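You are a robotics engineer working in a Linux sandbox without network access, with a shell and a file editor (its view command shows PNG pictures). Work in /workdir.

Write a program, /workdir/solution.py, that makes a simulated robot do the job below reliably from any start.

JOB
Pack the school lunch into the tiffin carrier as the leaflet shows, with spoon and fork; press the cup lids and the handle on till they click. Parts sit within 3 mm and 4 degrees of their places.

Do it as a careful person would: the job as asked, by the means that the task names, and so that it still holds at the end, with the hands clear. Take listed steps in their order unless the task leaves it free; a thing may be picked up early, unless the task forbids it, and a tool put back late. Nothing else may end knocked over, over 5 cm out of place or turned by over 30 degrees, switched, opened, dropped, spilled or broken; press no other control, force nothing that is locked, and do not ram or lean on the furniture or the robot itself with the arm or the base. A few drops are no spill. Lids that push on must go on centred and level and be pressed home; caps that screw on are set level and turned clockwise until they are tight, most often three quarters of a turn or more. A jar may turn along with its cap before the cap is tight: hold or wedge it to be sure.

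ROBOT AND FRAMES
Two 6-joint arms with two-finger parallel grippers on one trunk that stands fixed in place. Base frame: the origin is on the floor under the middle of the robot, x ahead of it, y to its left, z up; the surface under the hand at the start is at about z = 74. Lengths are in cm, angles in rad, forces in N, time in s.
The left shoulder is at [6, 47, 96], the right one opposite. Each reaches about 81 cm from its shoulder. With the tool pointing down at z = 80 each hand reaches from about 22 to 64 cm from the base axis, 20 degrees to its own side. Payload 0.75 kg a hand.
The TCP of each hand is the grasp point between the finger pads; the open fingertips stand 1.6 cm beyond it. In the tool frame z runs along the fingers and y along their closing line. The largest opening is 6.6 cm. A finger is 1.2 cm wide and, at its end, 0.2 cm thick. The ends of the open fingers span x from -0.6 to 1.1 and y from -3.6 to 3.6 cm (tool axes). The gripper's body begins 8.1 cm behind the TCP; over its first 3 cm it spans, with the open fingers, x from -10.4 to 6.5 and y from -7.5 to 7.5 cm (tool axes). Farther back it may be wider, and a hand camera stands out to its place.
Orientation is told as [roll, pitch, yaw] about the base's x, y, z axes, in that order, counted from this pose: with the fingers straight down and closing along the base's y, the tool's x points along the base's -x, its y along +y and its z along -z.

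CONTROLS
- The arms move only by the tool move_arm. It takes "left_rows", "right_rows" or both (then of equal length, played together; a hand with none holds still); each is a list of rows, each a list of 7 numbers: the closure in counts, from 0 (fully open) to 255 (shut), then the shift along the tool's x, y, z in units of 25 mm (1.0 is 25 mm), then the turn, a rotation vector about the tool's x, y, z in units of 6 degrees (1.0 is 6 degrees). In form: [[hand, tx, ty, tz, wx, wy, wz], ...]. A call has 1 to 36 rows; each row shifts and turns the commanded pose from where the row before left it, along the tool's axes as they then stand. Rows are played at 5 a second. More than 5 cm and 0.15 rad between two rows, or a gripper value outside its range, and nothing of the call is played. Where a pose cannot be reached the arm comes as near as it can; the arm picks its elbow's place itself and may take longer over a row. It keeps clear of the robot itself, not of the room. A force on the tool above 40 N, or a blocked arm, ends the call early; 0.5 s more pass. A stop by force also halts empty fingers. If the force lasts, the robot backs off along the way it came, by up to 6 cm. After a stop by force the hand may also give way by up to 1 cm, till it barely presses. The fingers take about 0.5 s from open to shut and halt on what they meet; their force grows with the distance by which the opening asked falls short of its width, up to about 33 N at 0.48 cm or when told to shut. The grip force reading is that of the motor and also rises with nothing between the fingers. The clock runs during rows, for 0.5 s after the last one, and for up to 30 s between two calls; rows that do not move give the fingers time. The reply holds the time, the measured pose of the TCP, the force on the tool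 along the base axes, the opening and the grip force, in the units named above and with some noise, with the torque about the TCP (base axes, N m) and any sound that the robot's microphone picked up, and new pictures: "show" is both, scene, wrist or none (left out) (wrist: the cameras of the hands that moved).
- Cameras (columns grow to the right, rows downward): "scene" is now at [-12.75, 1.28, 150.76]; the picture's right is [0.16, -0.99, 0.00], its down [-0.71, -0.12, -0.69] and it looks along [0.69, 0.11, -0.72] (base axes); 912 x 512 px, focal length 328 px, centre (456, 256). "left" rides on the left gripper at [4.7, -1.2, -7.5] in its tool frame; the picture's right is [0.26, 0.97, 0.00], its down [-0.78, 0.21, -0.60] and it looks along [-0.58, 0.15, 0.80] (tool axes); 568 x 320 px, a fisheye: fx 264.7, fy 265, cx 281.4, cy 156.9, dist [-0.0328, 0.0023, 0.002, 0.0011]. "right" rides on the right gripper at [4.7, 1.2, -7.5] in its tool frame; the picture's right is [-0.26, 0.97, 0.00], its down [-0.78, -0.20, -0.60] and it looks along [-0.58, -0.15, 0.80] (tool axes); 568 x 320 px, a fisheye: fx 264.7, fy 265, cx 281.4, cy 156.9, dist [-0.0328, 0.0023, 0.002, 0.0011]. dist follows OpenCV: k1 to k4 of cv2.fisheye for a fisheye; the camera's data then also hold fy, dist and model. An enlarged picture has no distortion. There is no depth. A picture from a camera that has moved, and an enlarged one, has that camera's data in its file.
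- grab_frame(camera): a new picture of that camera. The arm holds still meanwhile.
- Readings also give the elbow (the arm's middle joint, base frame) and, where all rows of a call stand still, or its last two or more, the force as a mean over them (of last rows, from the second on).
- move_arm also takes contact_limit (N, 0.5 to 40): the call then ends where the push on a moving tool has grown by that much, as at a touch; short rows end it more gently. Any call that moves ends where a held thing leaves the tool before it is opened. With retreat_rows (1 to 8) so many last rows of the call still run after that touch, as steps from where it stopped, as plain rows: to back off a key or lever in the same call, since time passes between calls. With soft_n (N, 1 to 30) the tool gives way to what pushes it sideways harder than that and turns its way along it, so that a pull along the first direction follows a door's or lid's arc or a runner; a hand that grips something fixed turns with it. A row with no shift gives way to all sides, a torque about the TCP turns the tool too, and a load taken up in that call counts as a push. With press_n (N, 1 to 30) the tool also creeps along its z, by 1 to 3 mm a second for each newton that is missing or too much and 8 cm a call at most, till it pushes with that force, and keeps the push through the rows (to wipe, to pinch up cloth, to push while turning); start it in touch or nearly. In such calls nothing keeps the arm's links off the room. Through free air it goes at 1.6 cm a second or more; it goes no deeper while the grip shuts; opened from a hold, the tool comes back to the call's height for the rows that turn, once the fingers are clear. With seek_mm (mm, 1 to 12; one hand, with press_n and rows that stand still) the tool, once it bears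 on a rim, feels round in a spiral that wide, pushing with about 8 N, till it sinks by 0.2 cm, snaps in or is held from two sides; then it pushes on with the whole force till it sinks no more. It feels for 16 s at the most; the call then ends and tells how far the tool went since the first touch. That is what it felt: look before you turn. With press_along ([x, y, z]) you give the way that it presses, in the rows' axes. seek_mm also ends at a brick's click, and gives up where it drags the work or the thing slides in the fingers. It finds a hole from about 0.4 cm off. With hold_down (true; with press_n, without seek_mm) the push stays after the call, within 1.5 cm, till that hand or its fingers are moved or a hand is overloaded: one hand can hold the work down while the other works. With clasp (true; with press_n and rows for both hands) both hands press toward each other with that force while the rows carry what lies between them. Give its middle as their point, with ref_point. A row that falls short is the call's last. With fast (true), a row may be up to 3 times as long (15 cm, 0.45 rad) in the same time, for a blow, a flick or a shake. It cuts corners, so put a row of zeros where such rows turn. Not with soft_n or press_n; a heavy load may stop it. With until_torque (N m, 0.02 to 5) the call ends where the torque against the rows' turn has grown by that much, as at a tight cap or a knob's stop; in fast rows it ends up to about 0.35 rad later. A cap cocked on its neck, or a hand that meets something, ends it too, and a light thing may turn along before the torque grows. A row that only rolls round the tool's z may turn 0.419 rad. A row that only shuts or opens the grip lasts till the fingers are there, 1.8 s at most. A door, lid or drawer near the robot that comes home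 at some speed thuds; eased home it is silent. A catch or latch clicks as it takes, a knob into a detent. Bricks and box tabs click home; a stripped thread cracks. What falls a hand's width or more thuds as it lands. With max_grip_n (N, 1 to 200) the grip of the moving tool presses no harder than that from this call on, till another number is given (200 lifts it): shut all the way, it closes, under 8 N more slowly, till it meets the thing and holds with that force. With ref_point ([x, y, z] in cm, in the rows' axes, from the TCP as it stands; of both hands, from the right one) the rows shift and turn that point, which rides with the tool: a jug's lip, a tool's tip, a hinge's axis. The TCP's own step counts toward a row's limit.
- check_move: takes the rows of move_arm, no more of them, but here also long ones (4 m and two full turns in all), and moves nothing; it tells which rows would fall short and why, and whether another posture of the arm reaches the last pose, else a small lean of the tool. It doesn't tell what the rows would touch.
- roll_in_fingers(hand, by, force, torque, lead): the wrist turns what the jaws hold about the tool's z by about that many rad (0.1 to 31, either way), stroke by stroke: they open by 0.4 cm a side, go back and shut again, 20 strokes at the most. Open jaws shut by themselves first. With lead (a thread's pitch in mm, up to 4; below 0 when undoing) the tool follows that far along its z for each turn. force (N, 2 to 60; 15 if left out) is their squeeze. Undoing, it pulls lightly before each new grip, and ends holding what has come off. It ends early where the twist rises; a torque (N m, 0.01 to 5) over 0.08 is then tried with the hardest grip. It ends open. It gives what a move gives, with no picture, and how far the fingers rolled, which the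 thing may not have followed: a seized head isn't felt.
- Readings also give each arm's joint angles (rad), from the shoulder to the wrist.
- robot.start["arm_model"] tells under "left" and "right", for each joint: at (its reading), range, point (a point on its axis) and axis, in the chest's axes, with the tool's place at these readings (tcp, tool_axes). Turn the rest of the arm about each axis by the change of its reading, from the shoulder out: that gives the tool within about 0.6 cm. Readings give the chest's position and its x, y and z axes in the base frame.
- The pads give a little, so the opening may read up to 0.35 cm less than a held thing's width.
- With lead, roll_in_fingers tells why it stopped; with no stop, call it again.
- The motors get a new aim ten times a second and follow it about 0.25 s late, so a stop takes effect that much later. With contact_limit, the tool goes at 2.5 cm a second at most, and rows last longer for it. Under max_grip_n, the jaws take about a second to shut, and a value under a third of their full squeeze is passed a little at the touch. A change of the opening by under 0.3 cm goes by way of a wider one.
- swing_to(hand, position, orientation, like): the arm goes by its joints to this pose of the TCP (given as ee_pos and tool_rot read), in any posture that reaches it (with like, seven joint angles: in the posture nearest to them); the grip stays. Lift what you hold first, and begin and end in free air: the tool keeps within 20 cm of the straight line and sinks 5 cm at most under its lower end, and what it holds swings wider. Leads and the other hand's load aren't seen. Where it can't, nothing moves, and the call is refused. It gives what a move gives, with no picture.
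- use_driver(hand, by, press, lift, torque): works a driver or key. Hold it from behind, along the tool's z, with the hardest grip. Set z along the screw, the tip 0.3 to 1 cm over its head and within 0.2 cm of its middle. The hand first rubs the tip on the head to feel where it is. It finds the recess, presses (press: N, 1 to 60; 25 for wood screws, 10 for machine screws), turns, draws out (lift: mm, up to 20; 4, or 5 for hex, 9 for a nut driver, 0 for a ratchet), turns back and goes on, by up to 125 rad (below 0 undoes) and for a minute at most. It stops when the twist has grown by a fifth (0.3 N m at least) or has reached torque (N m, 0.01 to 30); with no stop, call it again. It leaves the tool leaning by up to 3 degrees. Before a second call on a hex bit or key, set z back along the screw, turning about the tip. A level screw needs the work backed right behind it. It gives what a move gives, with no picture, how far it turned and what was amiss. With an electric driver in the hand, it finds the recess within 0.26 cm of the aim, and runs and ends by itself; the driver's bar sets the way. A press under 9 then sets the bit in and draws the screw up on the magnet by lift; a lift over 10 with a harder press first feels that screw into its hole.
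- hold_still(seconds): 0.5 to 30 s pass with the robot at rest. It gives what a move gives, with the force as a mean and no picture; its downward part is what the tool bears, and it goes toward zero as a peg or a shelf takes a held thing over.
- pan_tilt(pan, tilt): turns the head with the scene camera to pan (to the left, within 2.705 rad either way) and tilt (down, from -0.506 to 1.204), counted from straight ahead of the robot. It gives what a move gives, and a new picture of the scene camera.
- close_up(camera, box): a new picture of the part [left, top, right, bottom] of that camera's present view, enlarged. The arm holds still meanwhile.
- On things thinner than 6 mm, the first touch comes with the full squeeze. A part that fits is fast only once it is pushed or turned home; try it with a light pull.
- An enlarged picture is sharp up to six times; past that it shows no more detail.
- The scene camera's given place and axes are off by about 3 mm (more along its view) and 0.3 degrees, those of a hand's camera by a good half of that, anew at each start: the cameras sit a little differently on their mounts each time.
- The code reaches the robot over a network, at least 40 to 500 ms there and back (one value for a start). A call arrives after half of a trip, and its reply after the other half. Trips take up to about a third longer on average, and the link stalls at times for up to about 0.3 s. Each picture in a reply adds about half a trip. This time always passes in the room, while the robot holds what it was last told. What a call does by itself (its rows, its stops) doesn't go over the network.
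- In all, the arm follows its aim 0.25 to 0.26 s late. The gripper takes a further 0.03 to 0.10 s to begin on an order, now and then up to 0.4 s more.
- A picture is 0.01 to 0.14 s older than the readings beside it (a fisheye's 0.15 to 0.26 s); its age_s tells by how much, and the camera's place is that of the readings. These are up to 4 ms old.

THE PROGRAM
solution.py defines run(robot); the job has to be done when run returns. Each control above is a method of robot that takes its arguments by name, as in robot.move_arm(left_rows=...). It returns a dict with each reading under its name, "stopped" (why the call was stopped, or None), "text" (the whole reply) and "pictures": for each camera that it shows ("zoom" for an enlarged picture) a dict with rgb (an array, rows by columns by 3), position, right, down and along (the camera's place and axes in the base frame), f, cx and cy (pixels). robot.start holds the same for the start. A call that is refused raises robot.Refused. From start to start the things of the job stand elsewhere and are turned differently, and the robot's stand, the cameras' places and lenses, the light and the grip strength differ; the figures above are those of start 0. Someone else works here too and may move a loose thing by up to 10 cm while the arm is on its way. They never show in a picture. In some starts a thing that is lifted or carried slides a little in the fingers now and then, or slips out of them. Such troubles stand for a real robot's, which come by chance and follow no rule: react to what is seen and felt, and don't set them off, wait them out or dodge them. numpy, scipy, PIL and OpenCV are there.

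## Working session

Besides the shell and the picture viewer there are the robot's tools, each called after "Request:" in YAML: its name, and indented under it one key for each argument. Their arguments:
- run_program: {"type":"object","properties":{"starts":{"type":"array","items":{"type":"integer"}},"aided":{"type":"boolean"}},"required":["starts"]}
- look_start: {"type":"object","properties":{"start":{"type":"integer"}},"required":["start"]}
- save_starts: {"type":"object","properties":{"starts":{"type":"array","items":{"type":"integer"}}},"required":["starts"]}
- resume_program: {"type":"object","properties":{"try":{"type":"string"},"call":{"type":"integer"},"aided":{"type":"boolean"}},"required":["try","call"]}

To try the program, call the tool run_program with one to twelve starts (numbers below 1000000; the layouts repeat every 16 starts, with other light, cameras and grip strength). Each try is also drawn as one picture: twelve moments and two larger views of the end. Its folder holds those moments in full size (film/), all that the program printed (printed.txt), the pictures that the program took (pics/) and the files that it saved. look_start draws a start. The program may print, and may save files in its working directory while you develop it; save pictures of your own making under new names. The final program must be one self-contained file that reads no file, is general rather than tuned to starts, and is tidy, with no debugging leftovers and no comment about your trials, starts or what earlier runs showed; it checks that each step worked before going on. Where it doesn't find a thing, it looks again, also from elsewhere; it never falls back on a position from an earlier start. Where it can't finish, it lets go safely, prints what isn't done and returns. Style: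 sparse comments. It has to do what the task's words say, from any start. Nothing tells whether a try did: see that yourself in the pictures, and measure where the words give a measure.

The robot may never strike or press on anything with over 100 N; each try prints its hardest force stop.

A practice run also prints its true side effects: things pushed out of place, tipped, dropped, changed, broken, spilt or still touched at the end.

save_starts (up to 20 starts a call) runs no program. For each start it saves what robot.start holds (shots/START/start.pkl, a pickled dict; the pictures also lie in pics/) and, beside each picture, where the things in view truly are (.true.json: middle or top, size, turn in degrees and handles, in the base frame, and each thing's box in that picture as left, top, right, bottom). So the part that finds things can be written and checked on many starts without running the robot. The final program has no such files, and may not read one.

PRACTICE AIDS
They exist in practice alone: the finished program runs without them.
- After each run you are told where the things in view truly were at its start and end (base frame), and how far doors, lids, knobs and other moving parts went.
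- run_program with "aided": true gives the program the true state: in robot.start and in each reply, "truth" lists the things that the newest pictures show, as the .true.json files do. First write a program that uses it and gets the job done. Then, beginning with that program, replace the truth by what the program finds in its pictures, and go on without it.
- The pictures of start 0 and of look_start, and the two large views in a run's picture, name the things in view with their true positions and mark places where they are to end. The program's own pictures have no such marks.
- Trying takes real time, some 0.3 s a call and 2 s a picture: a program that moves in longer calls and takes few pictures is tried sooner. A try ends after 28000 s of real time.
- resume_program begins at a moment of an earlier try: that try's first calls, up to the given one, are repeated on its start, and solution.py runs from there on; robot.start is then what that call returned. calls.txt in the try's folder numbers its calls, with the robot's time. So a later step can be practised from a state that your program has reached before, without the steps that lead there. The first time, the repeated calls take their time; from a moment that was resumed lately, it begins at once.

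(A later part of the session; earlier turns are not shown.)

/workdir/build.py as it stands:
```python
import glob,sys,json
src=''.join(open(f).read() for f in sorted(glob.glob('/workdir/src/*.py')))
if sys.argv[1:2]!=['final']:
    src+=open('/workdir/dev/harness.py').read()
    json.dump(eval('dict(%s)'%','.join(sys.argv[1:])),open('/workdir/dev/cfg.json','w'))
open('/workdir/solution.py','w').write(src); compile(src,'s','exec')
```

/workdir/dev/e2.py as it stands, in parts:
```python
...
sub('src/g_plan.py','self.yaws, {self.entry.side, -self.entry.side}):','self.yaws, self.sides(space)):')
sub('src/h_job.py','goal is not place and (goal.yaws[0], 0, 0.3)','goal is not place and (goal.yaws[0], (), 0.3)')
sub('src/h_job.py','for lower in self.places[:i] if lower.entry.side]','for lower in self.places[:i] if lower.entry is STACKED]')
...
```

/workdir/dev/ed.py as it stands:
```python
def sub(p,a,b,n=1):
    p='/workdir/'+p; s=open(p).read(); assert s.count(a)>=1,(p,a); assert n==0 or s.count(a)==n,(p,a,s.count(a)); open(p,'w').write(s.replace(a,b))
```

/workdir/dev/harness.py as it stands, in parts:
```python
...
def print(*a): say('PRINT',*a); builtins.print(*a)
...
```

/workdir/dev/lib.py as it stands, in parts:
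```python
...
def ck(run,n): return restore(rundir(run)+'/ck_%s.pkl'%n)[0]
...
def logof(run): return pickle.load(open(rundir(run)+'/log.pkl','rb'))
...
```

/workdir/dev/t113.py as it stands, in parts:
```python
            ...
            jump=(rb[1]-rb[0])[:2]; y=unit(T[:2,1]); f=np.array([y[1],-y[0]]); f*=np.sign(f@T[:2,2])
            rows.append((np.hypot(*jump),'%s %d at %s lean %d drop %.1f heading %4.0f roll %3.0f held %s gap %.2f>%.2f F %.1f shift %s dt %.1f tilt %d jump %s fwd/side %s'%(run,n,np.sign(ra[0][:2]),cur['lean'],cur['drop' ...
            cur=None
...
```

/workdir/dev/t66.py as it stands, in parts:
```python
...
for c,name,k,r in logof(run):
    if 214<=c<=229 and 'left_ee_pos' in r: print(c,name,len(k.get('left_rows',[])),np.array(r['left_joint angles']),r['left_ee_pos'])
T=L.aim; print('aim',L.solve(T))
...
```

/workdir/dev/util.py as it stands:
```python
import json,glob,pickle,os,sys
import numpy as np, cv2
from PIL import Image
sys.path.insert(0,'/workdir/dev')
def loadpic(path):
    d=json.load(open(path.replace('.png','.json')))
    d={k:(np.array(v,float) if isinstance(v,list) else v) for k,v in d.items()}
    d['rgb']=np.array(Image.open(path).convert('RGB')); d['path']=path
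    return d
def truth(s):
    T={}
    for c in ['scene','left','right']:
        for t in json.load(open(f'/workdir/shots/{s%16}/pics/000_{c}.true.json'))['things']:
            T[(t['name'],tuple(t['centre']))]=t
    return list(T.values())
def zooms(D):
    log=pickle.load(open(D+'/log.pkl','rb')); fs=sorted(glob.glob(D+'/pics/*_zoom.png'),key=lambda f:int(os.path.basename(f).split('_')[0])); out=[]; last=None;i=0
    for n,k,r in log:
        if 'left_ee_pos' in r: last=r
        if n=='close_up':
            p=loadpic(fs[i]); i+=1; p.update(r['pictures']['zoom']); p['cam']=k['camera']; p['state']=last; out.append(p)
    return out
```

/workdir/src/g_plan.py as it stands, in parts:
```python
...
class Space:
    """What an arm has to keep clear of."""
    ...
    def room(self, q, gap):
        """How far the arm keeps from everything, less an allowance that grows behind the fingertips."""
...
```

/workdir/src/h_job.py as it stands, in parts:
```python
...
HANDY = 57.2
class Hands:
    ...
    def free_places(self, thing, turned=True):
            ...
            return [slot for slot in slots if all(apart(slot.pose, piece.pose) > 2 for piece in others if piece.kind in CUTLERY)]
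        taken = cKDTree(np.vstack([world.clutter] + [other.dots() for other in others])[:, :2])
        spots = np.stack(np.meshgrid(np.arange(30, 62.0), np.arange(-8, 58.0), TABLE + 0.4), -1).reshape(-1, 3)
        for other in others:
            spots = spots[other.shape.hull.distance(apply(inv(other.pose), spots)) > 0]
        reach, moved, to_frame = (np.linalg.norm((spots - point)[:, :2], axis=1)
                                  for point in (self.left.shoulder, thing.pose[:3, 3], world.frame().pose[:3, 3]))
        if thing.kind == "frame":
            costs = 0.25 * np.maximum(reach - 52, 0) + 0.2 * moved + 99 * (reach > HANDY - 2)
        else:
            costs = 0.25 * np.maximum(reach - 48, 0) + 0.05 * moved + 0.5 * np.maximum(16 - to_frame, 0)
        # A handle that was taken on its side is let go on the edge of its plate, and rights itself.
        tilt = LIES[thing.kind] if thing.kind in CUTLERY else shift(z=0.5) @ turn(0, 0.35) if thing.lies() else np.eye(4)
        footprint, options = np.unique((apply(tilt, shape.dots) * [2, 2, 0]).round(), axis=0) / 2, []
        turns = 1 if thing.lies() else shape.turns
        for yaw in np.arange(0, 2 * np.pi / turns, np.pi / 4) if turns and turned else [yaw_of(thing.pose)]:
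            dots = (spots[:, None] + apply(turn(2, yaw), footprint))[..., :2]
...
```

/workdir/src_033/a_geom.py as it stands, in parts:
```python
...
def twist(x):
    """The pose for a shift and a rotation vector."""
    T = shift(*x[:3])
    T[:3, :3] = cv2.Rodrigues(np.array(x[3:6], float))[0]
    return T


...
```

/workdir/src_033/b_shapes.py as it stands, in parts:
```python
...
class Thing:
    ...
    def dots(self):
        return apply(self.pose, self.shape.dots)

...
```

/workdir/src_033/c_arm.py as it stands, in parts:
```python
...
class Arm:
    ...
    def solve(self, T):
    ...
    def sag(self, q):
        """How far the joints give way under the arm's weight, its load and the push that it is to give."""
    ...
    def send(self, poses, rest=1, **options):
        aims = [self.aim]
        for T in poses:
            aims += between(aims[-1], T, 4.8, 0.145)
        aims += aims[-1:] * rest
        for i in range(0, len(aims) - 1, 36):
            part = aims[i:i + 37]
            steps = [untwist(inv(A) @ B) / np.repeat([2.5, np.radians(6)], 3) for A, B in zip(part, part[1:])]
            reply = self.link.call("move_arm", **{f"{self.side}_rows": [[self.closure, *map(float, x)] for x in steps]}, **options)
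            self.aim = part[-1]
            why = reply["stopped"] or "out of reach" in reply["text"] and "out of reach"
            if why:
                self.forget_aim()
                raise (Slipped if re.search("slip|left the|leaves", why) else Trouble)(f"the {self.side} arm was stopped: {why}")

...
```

Request:
run_program:
  starts: [110,107,101]
  aided: true

```text
start 110: the program ran to its end; ended at 172 s after 59 calls; force stops 0; side effects: none; picture: runs/034_start110/film.png
truly, at the start (base frame, cm): tiffin carrier frame middle [52.9, 22.5, 83.8], turned -90.0 degrees; noodle tin middle [57.5, 39.4, 76.8], turned 92.0 degrees; plain tin middle [58.8, 54.9, 76.8], turned -64.0 degrees; divided tin middle [51.0, 6.7, 76.8], turned 92.0 degrees; tiffin carrier lid middle [52.3, -7.9, 75.4], turned 81.0 degrees; boiled egg half middle [35.8, 59.7, 75.0], turned -9.0 degrees; boiled egg half middle [34.1, 45.0, 75.3], turned -73.0 degrees; sweet rice fritter middle [41.4, 53.4, 75.8], turned 37.0 degrees; sweet rice fritter middle [28.7, 38.5, 75.4], turned -94.0 degrees; sweet rice fritter middle [39.0, 28.8, 75.4], turned 31.0 degrees; sweet rice fritter middle [45.4, 60.2, 75.4], turned -146.0 degrees; stew cup middle [39.2, 19.9, 75.5], turned 3.0 degrees; sauce cup middle [39.3, 8.9, 75.5], turned 35.0 degrees; tiffin spoon middle [33.2, -6.9, 81.1], turned -94.0 degrees; tiffin fork middle [39.6, -7.3, 81.1], turned -94.0 degrees; carrier handle middle [32.0, 25.1, 76.4], turned 78.0 degrees
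truly, at the end (base frame, cm): tiffin carrier frame middle [52.9, 22.5, 83.8], turned -90.0 degrees; noodle tin middle [52.8, 22.5, 77.2], turned -18.0 degrees; plain tin middle [58.8, 54.9, 76.8], turned -64.0 degrees; divided tin middle [51.0, 6.7, 76.8], turned 92.0 degrees; tiffin carrier lid middle [52.3, -7.9, 75.4], turned 81.0 degrees; boiled egg half middle [35.8, 59.7, 75.0], turned -9.0 degrees; boiled egg half middle [34.1, 45.0, 75.3], turned -73.0 degrees; sweet rice fritter middle [41.4, 53.4, 75.8], turned 37.0 degrees; sweet rice fritter middle [28.7, 38.5, 75.4], turned -94.0 degrees; sweet rice fritter middle [39.0, 28.8, 75.4], turned 31.0 degrees; sweet rice fritter middle [45.4, 60.2, 75.4], turned -146.0 degrees; stew cup middle [39.2, 19.9, 75.5], turned 3.0 degrees; sauce cup middle [39.3, 8.9, 75.5], turned 35.0 degrees; tiffin spoon middle [33.2, -6.9, 81.1], turned -94.0 degrees; tiffin fork middle [39.6, -7.3, 81.1], turned -94.0 degrees; carrier handle middle [32.0, 25.1, 76.4], turned 78.0 degrees
left: ['egg', 'egg', 'plain tin', 'sauce cup', 'stew cup', 'cup lid', 'cup lid', 'divided tin', 'fritter', 'fritter', 'fritter', 'fritter', 'lid', 'handle', 'spoon', 'fork']

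start 107: the program ran to its end; ended at 294 s after 102 calls; force stops 0; side effects: none; picture: runs/034_start107/film.png
truly, at the start (base frame, cm): tiffin carrier frame middle [57.5, 23.2, 83.8], turned -92.0 degrees; noodle tin middle [62.2, 40.3, 76.8], turned 90.0 degrees; plain tin middle [61.4, 55.1, 76.8], turned 99.0 degrees; divided tin middle [62.7, 5.8, 76.8], turned 106.0 degrees; tiffin carrier lid middle [63.3, -11.4, 75.4], turned 94.0 degrees; boiled egg half middle [37.3, 16.8, 75.0], turned -161.0 degrees; boiled egg half middle [70.5, 21.0, 75.0], turned -76.0 degrees; sweet rice fritter middle [41.8, 44.2, 75.8], turned -158.0 degrees; sweet rice fritter middle [45.8, 36.0, 75.9], turned -96.0 degrees; sweet rice fritter middle [46.4, 61.5, 75.4], turned -128.0 degrees; sweet rice fritter middle [52.1, 37.7, 75.4], turned -31.0 degrees; stew cup middle [36.8, 28.7, 75.5], turned 113.0 degrees; sauce cup middle [39.9, -14.4, 75.5], turned 29.0 degrees; tiffin spoon middle [37.3, -6.7, 81.1], turned -95.0 degrees; tiffin fork middle [43.7, -7.3, 81.1], turned -95.0 degrees; carrier handle middle [44.2, 19.7, 76.4], turned 90.0 degrees
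truly, at the end (base frame, cm): tiffin carrier frame middle [53.8, 26.2, 83.8], turned -88.0 degrees; noodle tin middle [53.9, 26.2, 77.2], turned -16.0 degrees; plain tin middle [61.4, 55.1, 76.8], turned 99.0 degrees; divided tin middle [62.7, 5.8, 76.8], turned 106.0 degrees; tiffin carrier lid middle [63.3, -11.4, 75.4], turned 94.0 degrees; boiled egg half middle [37.3, 16.8, 75.0], turned -161.0 degrees; boiled egg half middle [33.8, 10.9, 75.0], turned -175.0 degrees; sweet rice fritter middle [41.8, 44.2, 75.8], turned -158.0 degrees; sweet rice fritter middle [45.8, 36.0, 75.9], turned -96.0 degrees; sweet rice fritter middle [46.4, 61.5, 75.4], turned -128.0 degrees; sweet rice fritter middle [52.1, 37.7, 75.4], turned -31.0 degrees; stew cup middle [36.8, 28.7, 75.5], turned 113.0 degrees; sauce cup middle [39.9, -14.4, 75.5], turned 29.0 degrees; tiffin spoon middle [37.3, -6.7, 81.1], turned -95.0 degrees; tiffin fork middle [43.7, -7.3, 81.1], turned -95.0 degrees; carrier handle middle [44.2, 19.7, 76.4], turned 90.0 degrees
left: ['egg', 'egg', 'plain tin', 'sauce cup', 'stew cup', 'cup lid', 'cup lid', 'divided tin', 'fritter', 'fritter', 'fritter', 'fritter', 'lid', 'handle', 'spoon', 'fork']

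start 101: the program ran to its end; ended at 208 s after 88 calls; force stops 0; side effects: none; picture: runs/034_start101/film.png
truly, at the start (base frame, cm): tiffin carrier frame middle [57.6, 27.2, 83.8], turned 175.0 degrees; noodle tin middle [57.9, 43.5, 76.8], turned -84.0 degrees; plain tin middle [60.1, 59.4, 76.8], turned 1.0 degrees; divided tin middle [55.6, 11.2, 76.8], turned 114.0 degrees; tiffin carrier lid middle [52.7, -4.5, 75.4], turned 95.0 degrees; boiled egg half middle [36.4, 58.3, 75.3], turned -5.0 degrees; boiled egg half middle [39.3, 51.2, 75.3], turned 98.0 degrees; sweet rice fritter middle [29.2, 57.5, 75.6], turned 84.0 degrees; sweet rice fritter middle [34.2, 27.3, 75.4], turned -70.0 degrees; sweet rice fritter middle [31.5, 35.3, 75.4], turned -62.0 degrees; sweet rice fritter middle [48.1, 42.5, 75.4], turned 95.0 degrees; stew cup middle [40.9, 18.9, 75.5], turned 89.0 degrees; sauce cup middle [43.6, 6.4, 75.5], turned 90.0 degrees; tiffin spoon middle [35.7, -2.4, 81.1], turned -104.0 degrees; tiffin fork middle [41.9, -4.0, 81.1], turned -104.0 degrees; carrier handle middle [43.2, 30.6, 76.4], turned -63.0 degrees
truly, at the end (base frame, cm): tiffin carrier frame middle [56.6, 31.1, 83.8], turned 174.0 degrees; noodle tin middle [56.6, 31.2, 77.2], turned -53.0 degrees; plain tin middle [60.1, 59.4, 76.8], turned 1.0 degrees; divided tin middle [55.6, 11.2, 76.8], turned 114.0 degrees; tiffin carrier lid middle [52.7, -4.5, 75.4], turned 95.0 degrees; boiled egg half middle [36.4, 58.3, 75.3], turned -5.0 degrees; boiled egg half middle [39.3, 51.2, 75.3], turned 98.0 degrees; sweet rice fritter middle [29.2, 57.5, 75.6], turned 84.0 degrees; sweet rice fritter middle [34.2, 27.3, 75.4], turned -70.0 degrees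; sweet rice fritter middle [31.5, 35.3, 75.4], turned -62.0 degrees; sweet rice fritter middle [48.1, 42.5, 75.4], turned 95.0 degrees; stew cup middle [40.9, 18.9, 75.5], turned 89.0 degrees; sauce cup middle [43.6, 6.4, 75.5], turned 90.0 degrees; tiffin spoon middle [35.7, -2.4, 81.1], turned -104.0 degrees; tiffin fork middle [41.9, -4.0, 81.1], turned -104.0 degrees; carrier handle middle [43.2, 30.6, 76.4], turned -63.0 degrees
Trying again: something has been moved.
left: ['egg', 'egg', 'plain tin', 'sauce cup', 'stew cup', 'cup lid', 'cup lid', 'divided tin', 'fritter', 'fritter', 'fritter', 'fritter', 'lid', 'handle', 'spoon', 'fork']
```

```bash
cd /workdir; for r in runs/034_*; do echo $r; awk '$1>=27' $r/log.txt | grep -vE "settle|CHECKP|survey|calib|wall" | cut -c1-170 | head -32; done
```

```text
runs/034_start101
  27   82.6 TRUTH frame [57.6, 27.2, 83.8] yaw 175.0 tilt 0.0 mine [58.12 27.17] -4.7
  27   82.6 TAKE left frame [58.12 27.17 74.  ] lean 0 w 0.3/2.1
  31  105.1   fit f0031 cam [0.13 -0.01 0.11 | -0.0 -0.2 -0.1]
  33  105.1   fit f0033 cam [0.12 -0.03 -0.01 | 0.0 -0.0 0.1] frame 0.84/779 [0.08 0.05 0.00 | 0.0 -0.0 -0.1]
  35  111.4   move z17.1 [-0.03 -0.05 -0.07 | -0.1 0.1 -0.2] F [0.4, 0.9, 2.8]
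  36  113.1   shut 0.22 30.8
  37  115.4   move z23.6 [0.06 0.06 0.42 | -0.3 -0.5 -0.2] F [3.8, -1.2, -5.9]
  39  115.4   fit f0039 cam [0.01 -0.04 0.05 | 0.1 0.0 0.1] frame 0.85/669 [0.01 -0.11 0.08 | 0.4 0.1 -0.1]
  39  115.4   grip off [-0.06 -0.07 0.05 | 0.6 -0.1 -0.0] gap 0.22
  39  115.4 PUT frame [55. 31. 74.] way 0.00 () 0
  42  118.5   fit f0042 cam [0.03 0.07 -0.19 | 0.0 0.1 -0.0]
  44  118.5   fit f0044 cam [-0.06 -0.01 0.16 | 0.1 -0.1 0.1] frame 0.84/669 [-0.02 -0.03 -0.04 | 0.2 0.1 0.0]
  45  122.8   move z23.7 [0.04 0.12 0.16 | 0.2 -0.1 0.2] F [-9.1, 2.4, -4.2]
  48  129.2   move z16.9 [0.00 0.12 -0.37 | 0.4 0.1 0.0] F [1.6, -1.5, 10.5]
  48  129.2   lower True (0, 0)
  50  132.6   move z20.1 [-0.06 0.09 -0.27 | 0.5 0.5 -0.0] F [0.2, 0.1, -4.7]
  50  132.6 TRUTH frame [54.6, 30.9, 83.8] yaw 176.0 tilt 0.0 mine [55. 31.] -4.7
  50  132.6 TAKE left noodle tin [58.58 43.6  73.99] lean 0 w 0.3/2.1
  54  144.2   fit f0054 cam [-0.03 0.06 0.05 | -0.1 -0.3 -0.0] frame 0.33/481 [0.65 -0.01 0.00 | 0.0 -0.0 -1.6]
  54  144.2 FIND frame True [55. 31. 74.] -> [56.93 31.04 74.  ]
  54  144.2 PRINT Trying again: something has been moved.
  54  144.2 TRUTH frame [56.3, 31.0, 83.8] yaw 174.0 tilt 0.0 mine [56.93 31.04] -6.3
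  54  144.2 TAKE left noodle tin [58.53 43.53 74.07] lean 0 w 0.3/2.1
  58  166.0   fit f0058 cam [0.19 -0.03 0.06 | 0.1 -0.3 -0.1]
  60  166.0   fit f0060 cam [0.03 -0.00 0.05 | 0.0 -0.1 -0.0] noodle tin 0.80/275 [0.05 0.00 -0.01 | 0.0 -0.0 -0.0]
  61  171.1   move z5.2 [0.03 0.11 0.09 | 0.1 0.0 0.3] F [3.1, -1.4, 2.3]
  62  172.8   shut 0.25 30.8
  63  175.1   move z11.7 [0.10 -0.01 0.21 | -0.1 -0.5 0.1] F [2.2, -0.3, -7.2]
  65  175.1   fit f0065 cam [0.02 0.05 -0.02 | -0.0 0.0 0.0] noodle tin 0.76/223 [-0.14 -0.02 0.09 | 0.5 0.3 0.3]
  65  175.1   grip off [-0.15 -0.06 0.03 | 0.5 0.1 0.1] gap 0.25
  65  175.1 PUT noodle tin [56.94 31.03 74.4 ] way 0.70 (0, -5, 0.4) 0
  68  184.0   fit f0068 cam [-0.13 0.03 -0.24 | 0.0 0.0 -0.2] noodle tin 0.80/234 [0.07 -0.17 0.04 | 0.9 0.1 -0.2] frame 0.79/217 [0.00 0.05 -0.00 | 0.0 -0.0 0.3]
runs/034_start107
  27   90.2 TRUTH frame [57.5, 23.2, 83.8] yaw -92.0 tilt 0.0 mine [58.08 23.22] -91.7
  27   90.2 TAKE left frame [58.08 23.22 74.  ] lean 0 w 0.3/2.1
  31  116.2   fit f0031 cam [-0.04 0.10 0.11 | -0.0 -0.0 0.1]
  33  116.2   fit f0033 cam [0.02 0.05 0.08 | 0.1 0.0 -0.2] frame 0.84/843 [-0.01 0.05 0.00 | 0.0 0.0 0.2]
  34  122.8   move z17.1 [0.20 -0.13 0.40 | -0.2 -0.8 -0.1] F [-7.6, 2.2, -2.9]
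  36  126.2   shut 0.25 33.3
  37  128.7   move z23.6 [0.07 -0.10 0.19 | -0.2 -0.2 -0.3] F [-16.6, 5.4, -6.4]
  39  128.7   fit f0039 cam [-0.05 -0.10 0.03 | -0.2 -0.0 0.1] frame 0.85/717 [0.03 0.04 -0.03 | -0.6 -0.4 0.1]
  39  128.7   grip off [0.11 0.00 -0.13 | -0.9 0.2 -0.1] gap 0.27
  39  128.7 PUT frame [54. 26. 74.] way 0.00 () 0
  42  133.0   fit f0042 cam [-0.07 0.05 0.01 | -0.1 0.1 0.0]
  44  133.0   fit f0044 cam [0.09 -0.09 -0.02 | -0.2 -0.1 -0.0] frame 0.91/704 [-0.02 0.04 0.03 | -0.1 -0.3 0.1]
  49  147.5   move z16.8 [-0.08 0.02 -0.39 | -0.0 0.4 0.1] F [4.0, -0.9, 8.8]
  49  147.5   lower True (0, 0)
  51  151.4   move z20.0 [-0.09 0.03 -0.48 | 0.4 0.5 0.1] F [1.6, -0.8, -3.1]
  51  151.4 TRUTH frame [53.6, 25.9, 83.8] yaw -92.0 tilt 0.0 mine [54. 26.] -91.7
  51  151.4 TAKE left egg [71.22 21.1  74.  ] lean 35 w 4.9/6.6
  55  185.0   fit f0055 cam [-0.04 0.08 0.15 | -0.1 0.0 -0.1]
  56  189.8   move z5.4 [-0.02 -0.01 0.04 | -0.2 0.2 -0.2] F [0.2, -0.1, 2.5]
  58  189.8   fit f0058 cam [-0.00 -0.02 0.01 | 0.0 0.0 -0.0] egg 1.00/97 [0.05 -0.02 -0.00 | -0.1 -0.5 -0.5]
  59  193.8   move z2.7 [-0.09 -0.06 -0.11 | 0.2 0.5 0.1] F [-14.7, 5.7, 2.7]
  60  196.9   shut 4.7 6.0
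  61  199.5   move z9.2 [-0.18 -0.09 0.01 | 0.1 0.2 0.2] F [-0.9, -0.1, -4.6]
  63  199.5   fit f0063 cam [-0.02 -0.00 -0.03 | 0.0 -0.0 0.0] egg 0.88/74 [-0.04 0.03 0.06 | 0.2 -0.2 -0.2]
  63  199.5   grip off [0.15 0.06 0.07 | -0.0 0.2 -0.5] gap 4.7
  63  199.5 PUT egg [34. 11. 74.] way 3.14 () 0
  66  208.7   fit f0066 cam [-0.09 -0.02 0.12 | 0.1 -0.0 -0.1]
  68  208.7   fit f0068 cam [-0.09 -0.10 -0.07 | 0.1 -0.0 0.0] egg 0.91/138 [0.18 -0.23 0.03 | 0.4 -0.1 -0.8]
  69  214.3   move z9.4 [-0.10 -0.03 -0.02 | 0.2 -0.1 -0.2] F [-3.0, 2.7, 0.8]
  70  219.0   move z2.6 [-0.10 0.13 -0.19 | 0.5 -0.1 0.3] F [-3.9, 4.2, 6.7]
  70  219.0   lower True (0, 0)
  72  223.1   move z5.2 [-0.21 0.04 -0.30 | 0.5 0.2 0.2] F [5.9, -4.0, -4.9]
runs/034_start110
  27   88.4 TRUTH frame [52.9, 22.5, 83.8] yaw -90.0 tilt 0.0 mine [53.51 23.06] -90.0
  27   88.4 TAKE left noodle tin [58.23 40.13 74.01] lean 0 w 0.3/2.1
  31  121.7   fit f0031 cam [-0.07 0.06 0.06 | -0.0 -0.1 0.0]
  33  121.7   fit f0033 cam [0.02 0.03 0.05 | 0.0 -0.0 -0.0] noodle tin 0.72/309 [0.03 0.03 -0.01 | 0.0 -0.0 -0.0]
  35  129.2   move z5.2 [-0.15 -0.02 -0.26 | 0.0 0.3 0.1] F [1.9, 0.5, 2.0]
  37  132.6   shut 0.23 29.8
  38  135.1   move z11.7 [0.12 -0.07 0.50 | -0.3 -0.8 -0.2] F [3.7, 0.1, -6.9]
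  40  135.1   fit f0040 cam [-0.09 0.04 -0.01 | 0.0 -0.1 -0.0] noodle tin 0.74/280 [0.07 -0.16 0.01 | 0.7 0.0 -0.2]
  40  135.1   grip off [0.04 -0.06 0.01 | 0.8 -0.4 -0.2] gap 0.23
  40  135.1 PUT noodle tin [53.53 23.04 74.4 ] way 5.93 (0, -5, 0.4) 0
  44  149.8   fit f0044 cam [0.02 0.02 -0.03 | 0.0 0.0 0.0] noodle tin 0.90/182 [0.02 0.03 -0.01 | -0.1 -0.0 -0.0] frame 0.93/76 [-0.02 0.04 0.00 | -0.0 -0.0 -0.2]
  45  152.9   move z7.2 [0.18 -0.23 0.12 | -0.1 -0.1 -0.3] F [-6.7, 3.3, -0.6]
  47  157.1   move z6.8 [0.18 0.06 0.12 | 0.0 -0.3 -0.1] F [-7.7, 3.4, -1.1]
  50  158.4   fit f0050 cam [0.04 0.01 -0.01 | -0.0 0.1 0.0] noodle tin 0.89/176 [0.01 0.05 0.00 | -0.2 -0.0 -0.0] frame 0.91/206 [-0.01 0.01 0.00 | 0.0 0.0 0.1]
  52  163.5   move z5.4 [-0.08 0.04 -0.29 | 0.1 0.0 0.1] F [-1.6, -0.6, 2.6]
  54  166.3   lower True (0, 0)
  56  169.9   move z9.1 [-0.20 0.08 -0.41 | 0.3 0.6 -0.2] F [0.8, -1.0, -4.1]
  58  169.9   fit f0058 cam [-0.07 -0.07 0.07 | -0.0 -0.0 -0.0] frame 0.83/212 [-0.00 -0.02 0.00 | -0.0 -0.0 0.5] noodle tin 0.82/257 [0.08 -0.04 -0.02 | 0.4 0.3 -0.0]
  58  169.9   error noodle tin [ 0.06 -0.04 -0.02] aside 0.09 h -0.02 lean 0.5 yaw 0.0
  58  169.9 PLACED noodle tin True try 1
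  58  169.9 TRUTH frame [52.9, 22.5, 83.8] yaw -90.0 tilt 0.0 mine [53.55 23.07] -89.8 | noodle tin [ 0.  -0.1] z[0.4 6. ] yaw 72 tilt 0
  58  169.9 PRINT left: ['egg', 'egg', 'plain tin', 'sauce cup', 'stew cup', 'cup lid', 'cup lid', 'divided tin', 'fritter', 'fritter', 'fritter', 'fritter', 'lid', 'hand
  59  169.9 TRUTH frame [52.9, 22.5, 83.8] yaw -90.0 tilt 0.0 mine [53.55 23.07] -89.8 | noodle tin [ 0.  -0.1] z[0.4 6. ] yaw 72 tilt 0
```

```bash
cd /workdir/dev; export OMP_NUM_THREADS=1 OPENBLAS_NUM_THREADS=1; grep -E "TRUTH|fit.*frame" ../runs/034_start107/log.txt | cut -c1-200 | tail -12; cat > t119.py <<'E'
# room along the commanded path of calls n0..n1, world as at a checkpoint
from lib import *
def trace(run,c,n0,n1,kinds=('frame',)):
    J=ck(run,c); W=J.world; a=J.left; log={e[0]:e for e in logof(run)}
    T=a.aim.copy(); out=[]
    for n in range(c+1,n1+1):
        e=log[n]
        if e[1]!='move_arm' or 'left_rows' not in e[2]: continue
        for r in e[2]['left_rows']:
            T=T@twist(np.array(r[1:])*np.repeat([2.5,np.radians(6)],3)); q=a.solve(T); q=q+a.sag(q)
            if n>=n0:
                S=Space(W,a,[t for t in W.things if t.kind not in kinds]); S.dots=S.dots[len(W.clutter):]
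                out.append('%.1f'%S.room(q,e[3]['left_finger_gap']))
        out.append('|%d'%n)
    print(run,' '.join(out))
trace('034_start101',50,51,53); trace('034_start107',51,52,54); trace('033_start102',83,84,86,('frame','noodle tin'))
E
python3 t119.py
```

```text
  27   90.2 TRUTH frame [57.5, 23.2, 83.8] yaw -92.0 tilt 0.0 mine [58.08 23.22] -91.7
  33  116.2   fit f0033 cam [0.02 0.05 0.08 | 0.1 0.0 -0.2] frame 0.84/843 [-0.01 0.05 0.00 | 0.0 0.0 0.2]
  39  128.7   fit f0039 cam [-0.05 -0.10 0.03 | -0.2 -0.0 0.1] frame 0.85/717 [0.03 0.04 -0.03 | -0.6 -0.4 0.1]
  44  133.0   fit f0044 cam [0.09 -0.09 -0.02 | -0.2 -0.1 -0.0] frame 0.91/704 [-0.02 0.04 0.03 | -0.1 -0.3 0.1]
  51  151.4 TRUTH frame [53.6, 25.9, 83.8] yaw -92.0 tilt 0.0 mine [54. 26.] -91.7
  72  223.1 TRUTH frame [53.6, 25.9, 83.8] yaw -92.0 tilt 0.0 mine [54.14 25.87] -92.8
  89  270.9   fit f0089 cam [0.03 0.04 0.04 | -0.0 0.0 0.0] noodle tin 0.77/230 [-0.01 0.03 -0.03 | -0.4 -0.4 -0.0] frame 0.86/396 [-0.02 0.04 0.00 | 0.0 0.0 0.3]
  94  279.6   fit f0094 cam [0.05 0.01 0.01 | -0.0 0.0 0.0] noodle tin 0.80/208 [-0.01 0.06 -0.05 | -0.3 -0.3 -0.0] frame 0.81/352 [-0.28 0.22 0.00 | 0.0 0.0 3.3]
  94  279.6   fit f0094 cam [0.06 0.01 0.02 | -0.0 0.0 0.0] noodle tin 0.83/210 [0.00 0.01 0.00 | -0.1 -0.1 0.0] frame 0.82/351 [-0.00 0.02 0.00 | -0.0 0.0 0.2]
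 101  291.5   fit f0101 cam [0.00 0.04 -0.03 | -0.0 -0.0 -0.0] frame 0.79/360 [0.01 0.01 -0.00 | -0.0 0.0 0.1] noodle tin 0.85/248 [0.03 0.02 0.03 | 0.7 0.5 -0.0]
 101  291.5 TRUTH frame [53.8, 26.2, 83.8] yaw -88.0 tilt 0.0 mine [54.42 26.2 ] -88.2 | noodle tin [0.  0.1] z[0.4 6. ] yaw 72 tilt 0
 102  291.5 TRUTH frame [53.8, 26.2, 83.8] yaw -88.0 tilt 0.0 mine [54.42 26.2 ] -88.2 | noodle tin [0.  0.1] z[0.4 6. ] yaw 72 tilt 0
034_start101 0.4 1.6 3.0 3.0 3.0 3.0 3.0 3.0 3.0 3.0 3.0 3.0 2.4 2.1 2.2 1.8 1.6 1.5 1.3 1.2 1.2 1.2 |51 1.2 1.2 |52
034_start107 0.5 0.9 2.2 3.0 3.0 3.0 3.0 3.0 3.0 3.0 3.0 3.0 3.0 3.0 3.0 2.1 2.1 1.7 1.3 1.3 1.3 |52 1.3 1.3 |53
033_start102 -0.0 0.3 0.8 0.8 0.8 1.1 1.5 1.0 0.9 0.7 1.2 1.5 1.8 2.6 3.0 3.0 3.0 3.0 3.0 3.0 3.0 3.0 3.0 3.0 3.0 3.0 3.0 3.0 3.0 3.0 3.0 3.0 3.0 3.0 3.0 3.0 |84 3.0 3.0 3.0 3.0 3.0 3.0 3.0 |85 3.0 3.0 |86
```

```bash
cd /workdir/dev; export OMP_NUM_THREADS=1 OPENBLAS_NUM_THREADS=1; cat > /tmp/e1.py <<'E'
from ed import sub
sub('src/h_job.py','''0.2 * moved + 99 * (reach > HANDY - 2)''','''0.2 * moved + 2 * (moved > 4.2) + 99 * (reach > HANDY - 2)''')
E
PYTHONPATH=. python3 /tmp/e1.py; cd ..; python3 build.py final; cat dev/audit.py | head -30; python3 dev/audit.py; awk 'length>140' solution.py | wc -l; grep -n "#" solution.py | grep -v "# ----" | cut -c1-170; cat src/a_geom.py | head -60
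```

```text
# true displacements of things that were not in the hand, between consecutive fits
from lib import *
import re
def audit(run):
    lines=open(rundir(run)+'/log.txt').read().splitlines()
    ev=[(int(l[:4]),l[12:]) for l in lines if l[:4].strip().isdigit() and l[12:].startswith(('TAKE','PUT'))]
    last={}
    for f in sorted(glob.glob(rundir(run)+'/f*.pkl')):
        n=int(f[-8:-4]); d=restore(f); cur=[e for e in ev if e[0]<n]; cur=cur[-1][1] if cur else ''
        names={}
        for t in d['truth']: names.setdefault(KIND.get(t['name'],t['name']),[]).append(t)
        fr=names.get('frame',[None])[0]
        for k,ts in names.items():
            old=last.setdefault(k,[])
            for t in sorted(ts,key=lambda t:min([np.linalg.norm(np.subtract(t['centre'],o[1]['centre'])) for o in old],default=0)):
                free=[o for o in old if o[0]!=n]
                o=min(free,key=lambda o:np.linalg.norm(np.subtract(t['centre'],o[1]['centre'])),default=None)
                if o is None or (len(old)<COUNTS.get(k,1) and np.linalg.norm(np.subtract(t['centre'],o[1]['centre']))>2): old.append([n,t]); continue
                dd=np.subtract(t['centre'],o[1]['centre']); dy=wrap(t['yaw']-o[1]['yaw'],360)
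                held=any(k in e[1] for e in ev if o[0]<=e[0]<n) or k in cur
                rider=fr and k!='frame' and np.hypot(*np.subtract(t['centre'],fr['centre'])[:2])<8.5
                if not held and not rider and (np.linalg.norm(dd)>.25 or (abs(dy)>2 and k!='fritter')): print('  %d-%d %s moved %s yaw %.0f to %s during %s'%(o[0],n,k,dd,dy,t['centre'],cur[:45]))
                o[:]=n,t
for r in sys.argv[1:]: print(r); audit(r)
2
112:# How a thing's inside differs from its outside in Lab colour; zeros stand for any difference.
416:    # The likely size of an arm's errors: joint zeros, base shift and tilt, camera shift and turn.
809:# Ranges of hue, saturation and value, with the table's colour made the same in all pictures.
869:            # From afar, a thing's size in the picture is too unsure a sign of its distance.
958:# How things lie that have fallen over.
961:# A patch of colour on a thing: its name, height and half sizes.
1411:                     # Between the dividers only a corner of each fingertip gets down, straight above the fritter's middle.
1705:# Poses from which a hand's camera sees the table: place, yaw, and lean about the base's y and x.
1711:# Offsets at which a part that lands on a rim feels for its opening.
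1717:# A grip that lets a spoon or fork turn in the fingers as its slot guides it.
1719:# The farthest from the left shoulder that the frame can be packed.
1876:            # It may sit otherwise in the fingers than it seems: it is set down as it is, to be looked at and taken anew.
1979:        # A handle that was taken on its side is let go on the edge of its plate, and rights itself.
2049:# What goes on what and where in the frame, in the leaflet's order; the frame's x runs through its posts.
"""Packs the tiffin carrier as its leaflet shows. Lengths are in cm, angles in rad; poses are 4 x 4 matrices."""
import copy
import functools
import itertools
import re
from typing import NamedTuple

import cv2
import numpy as np
from numpy.linalg import inv
from scipy.ndimage import binary_erosion
from scipy.optimize import least_squares
from scipy.spatial import ConvexHull, cKDTree
from scipy.spatial.transform import Rotation

TABLE = 74.0
DOWN = np.diag([-1.0, 1.0, -1.0, 1.0])
UP = np.array([0.0, 0.0, 1.0])


class Trouble(Exception):
    """A step that did not work and may be tried again."""


class Slipped(Trouble):
    """A load that has left the fingers."""


class GiveUp(Exception):
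    """A step that cannot be done."""


def shift(x=0.0, y=0.0, z=0.0):
    T = np.eye(4)
    T[:3, 3] = x, y, z
    return T


def turn(axis, angle):
    T = np.eye(4)
    i, j = (axis + 1) % 3, (axis + 2) % 3
    T[i, i] = T[j, j] = np.cos(angle)
    T[j, i] = np.sin(angle)
    T[i, j] = -T[j, i]
    return T


def twist(x):
    """The pose for a shift and a rotation vector."""
    T = shift(*x[:3])
    T[:3, :3] = cv2.Rodrigues(np.array(x[3:6], float))[0]
    return T


def untwist(T):
    return np.r_[T[:3, 3], Rotation.from_matrix(T[:3, :3]).as_rotvec()]


def apply(T, points):
    return np.asarray(points, float) @ T[:3, :3].T + T[:3, 3]
```

```bash
cd /workdir; cp solution.py /tmp/sol_before.py; python3 build.py final; cmp solution.py /tmp/sol_before.py && echo same; wc -l solution.py; python3 -m py_compile solution.py && echo ok; grep -n "open(\|pickle\|truth" solution.py | head
```

```text
same
2297 solution.py
ok
652:    def open(self, gap=FULL_GAP):
1736:            arm.open(gap)
1745:            arm.open(gap)
1885:        arm.open(arm.gap + arm.hold.grip.loose + 0.2)
2038:            arm.open(max(arm.gap, arm.hold.width + arm.hold.grip.loose))
```

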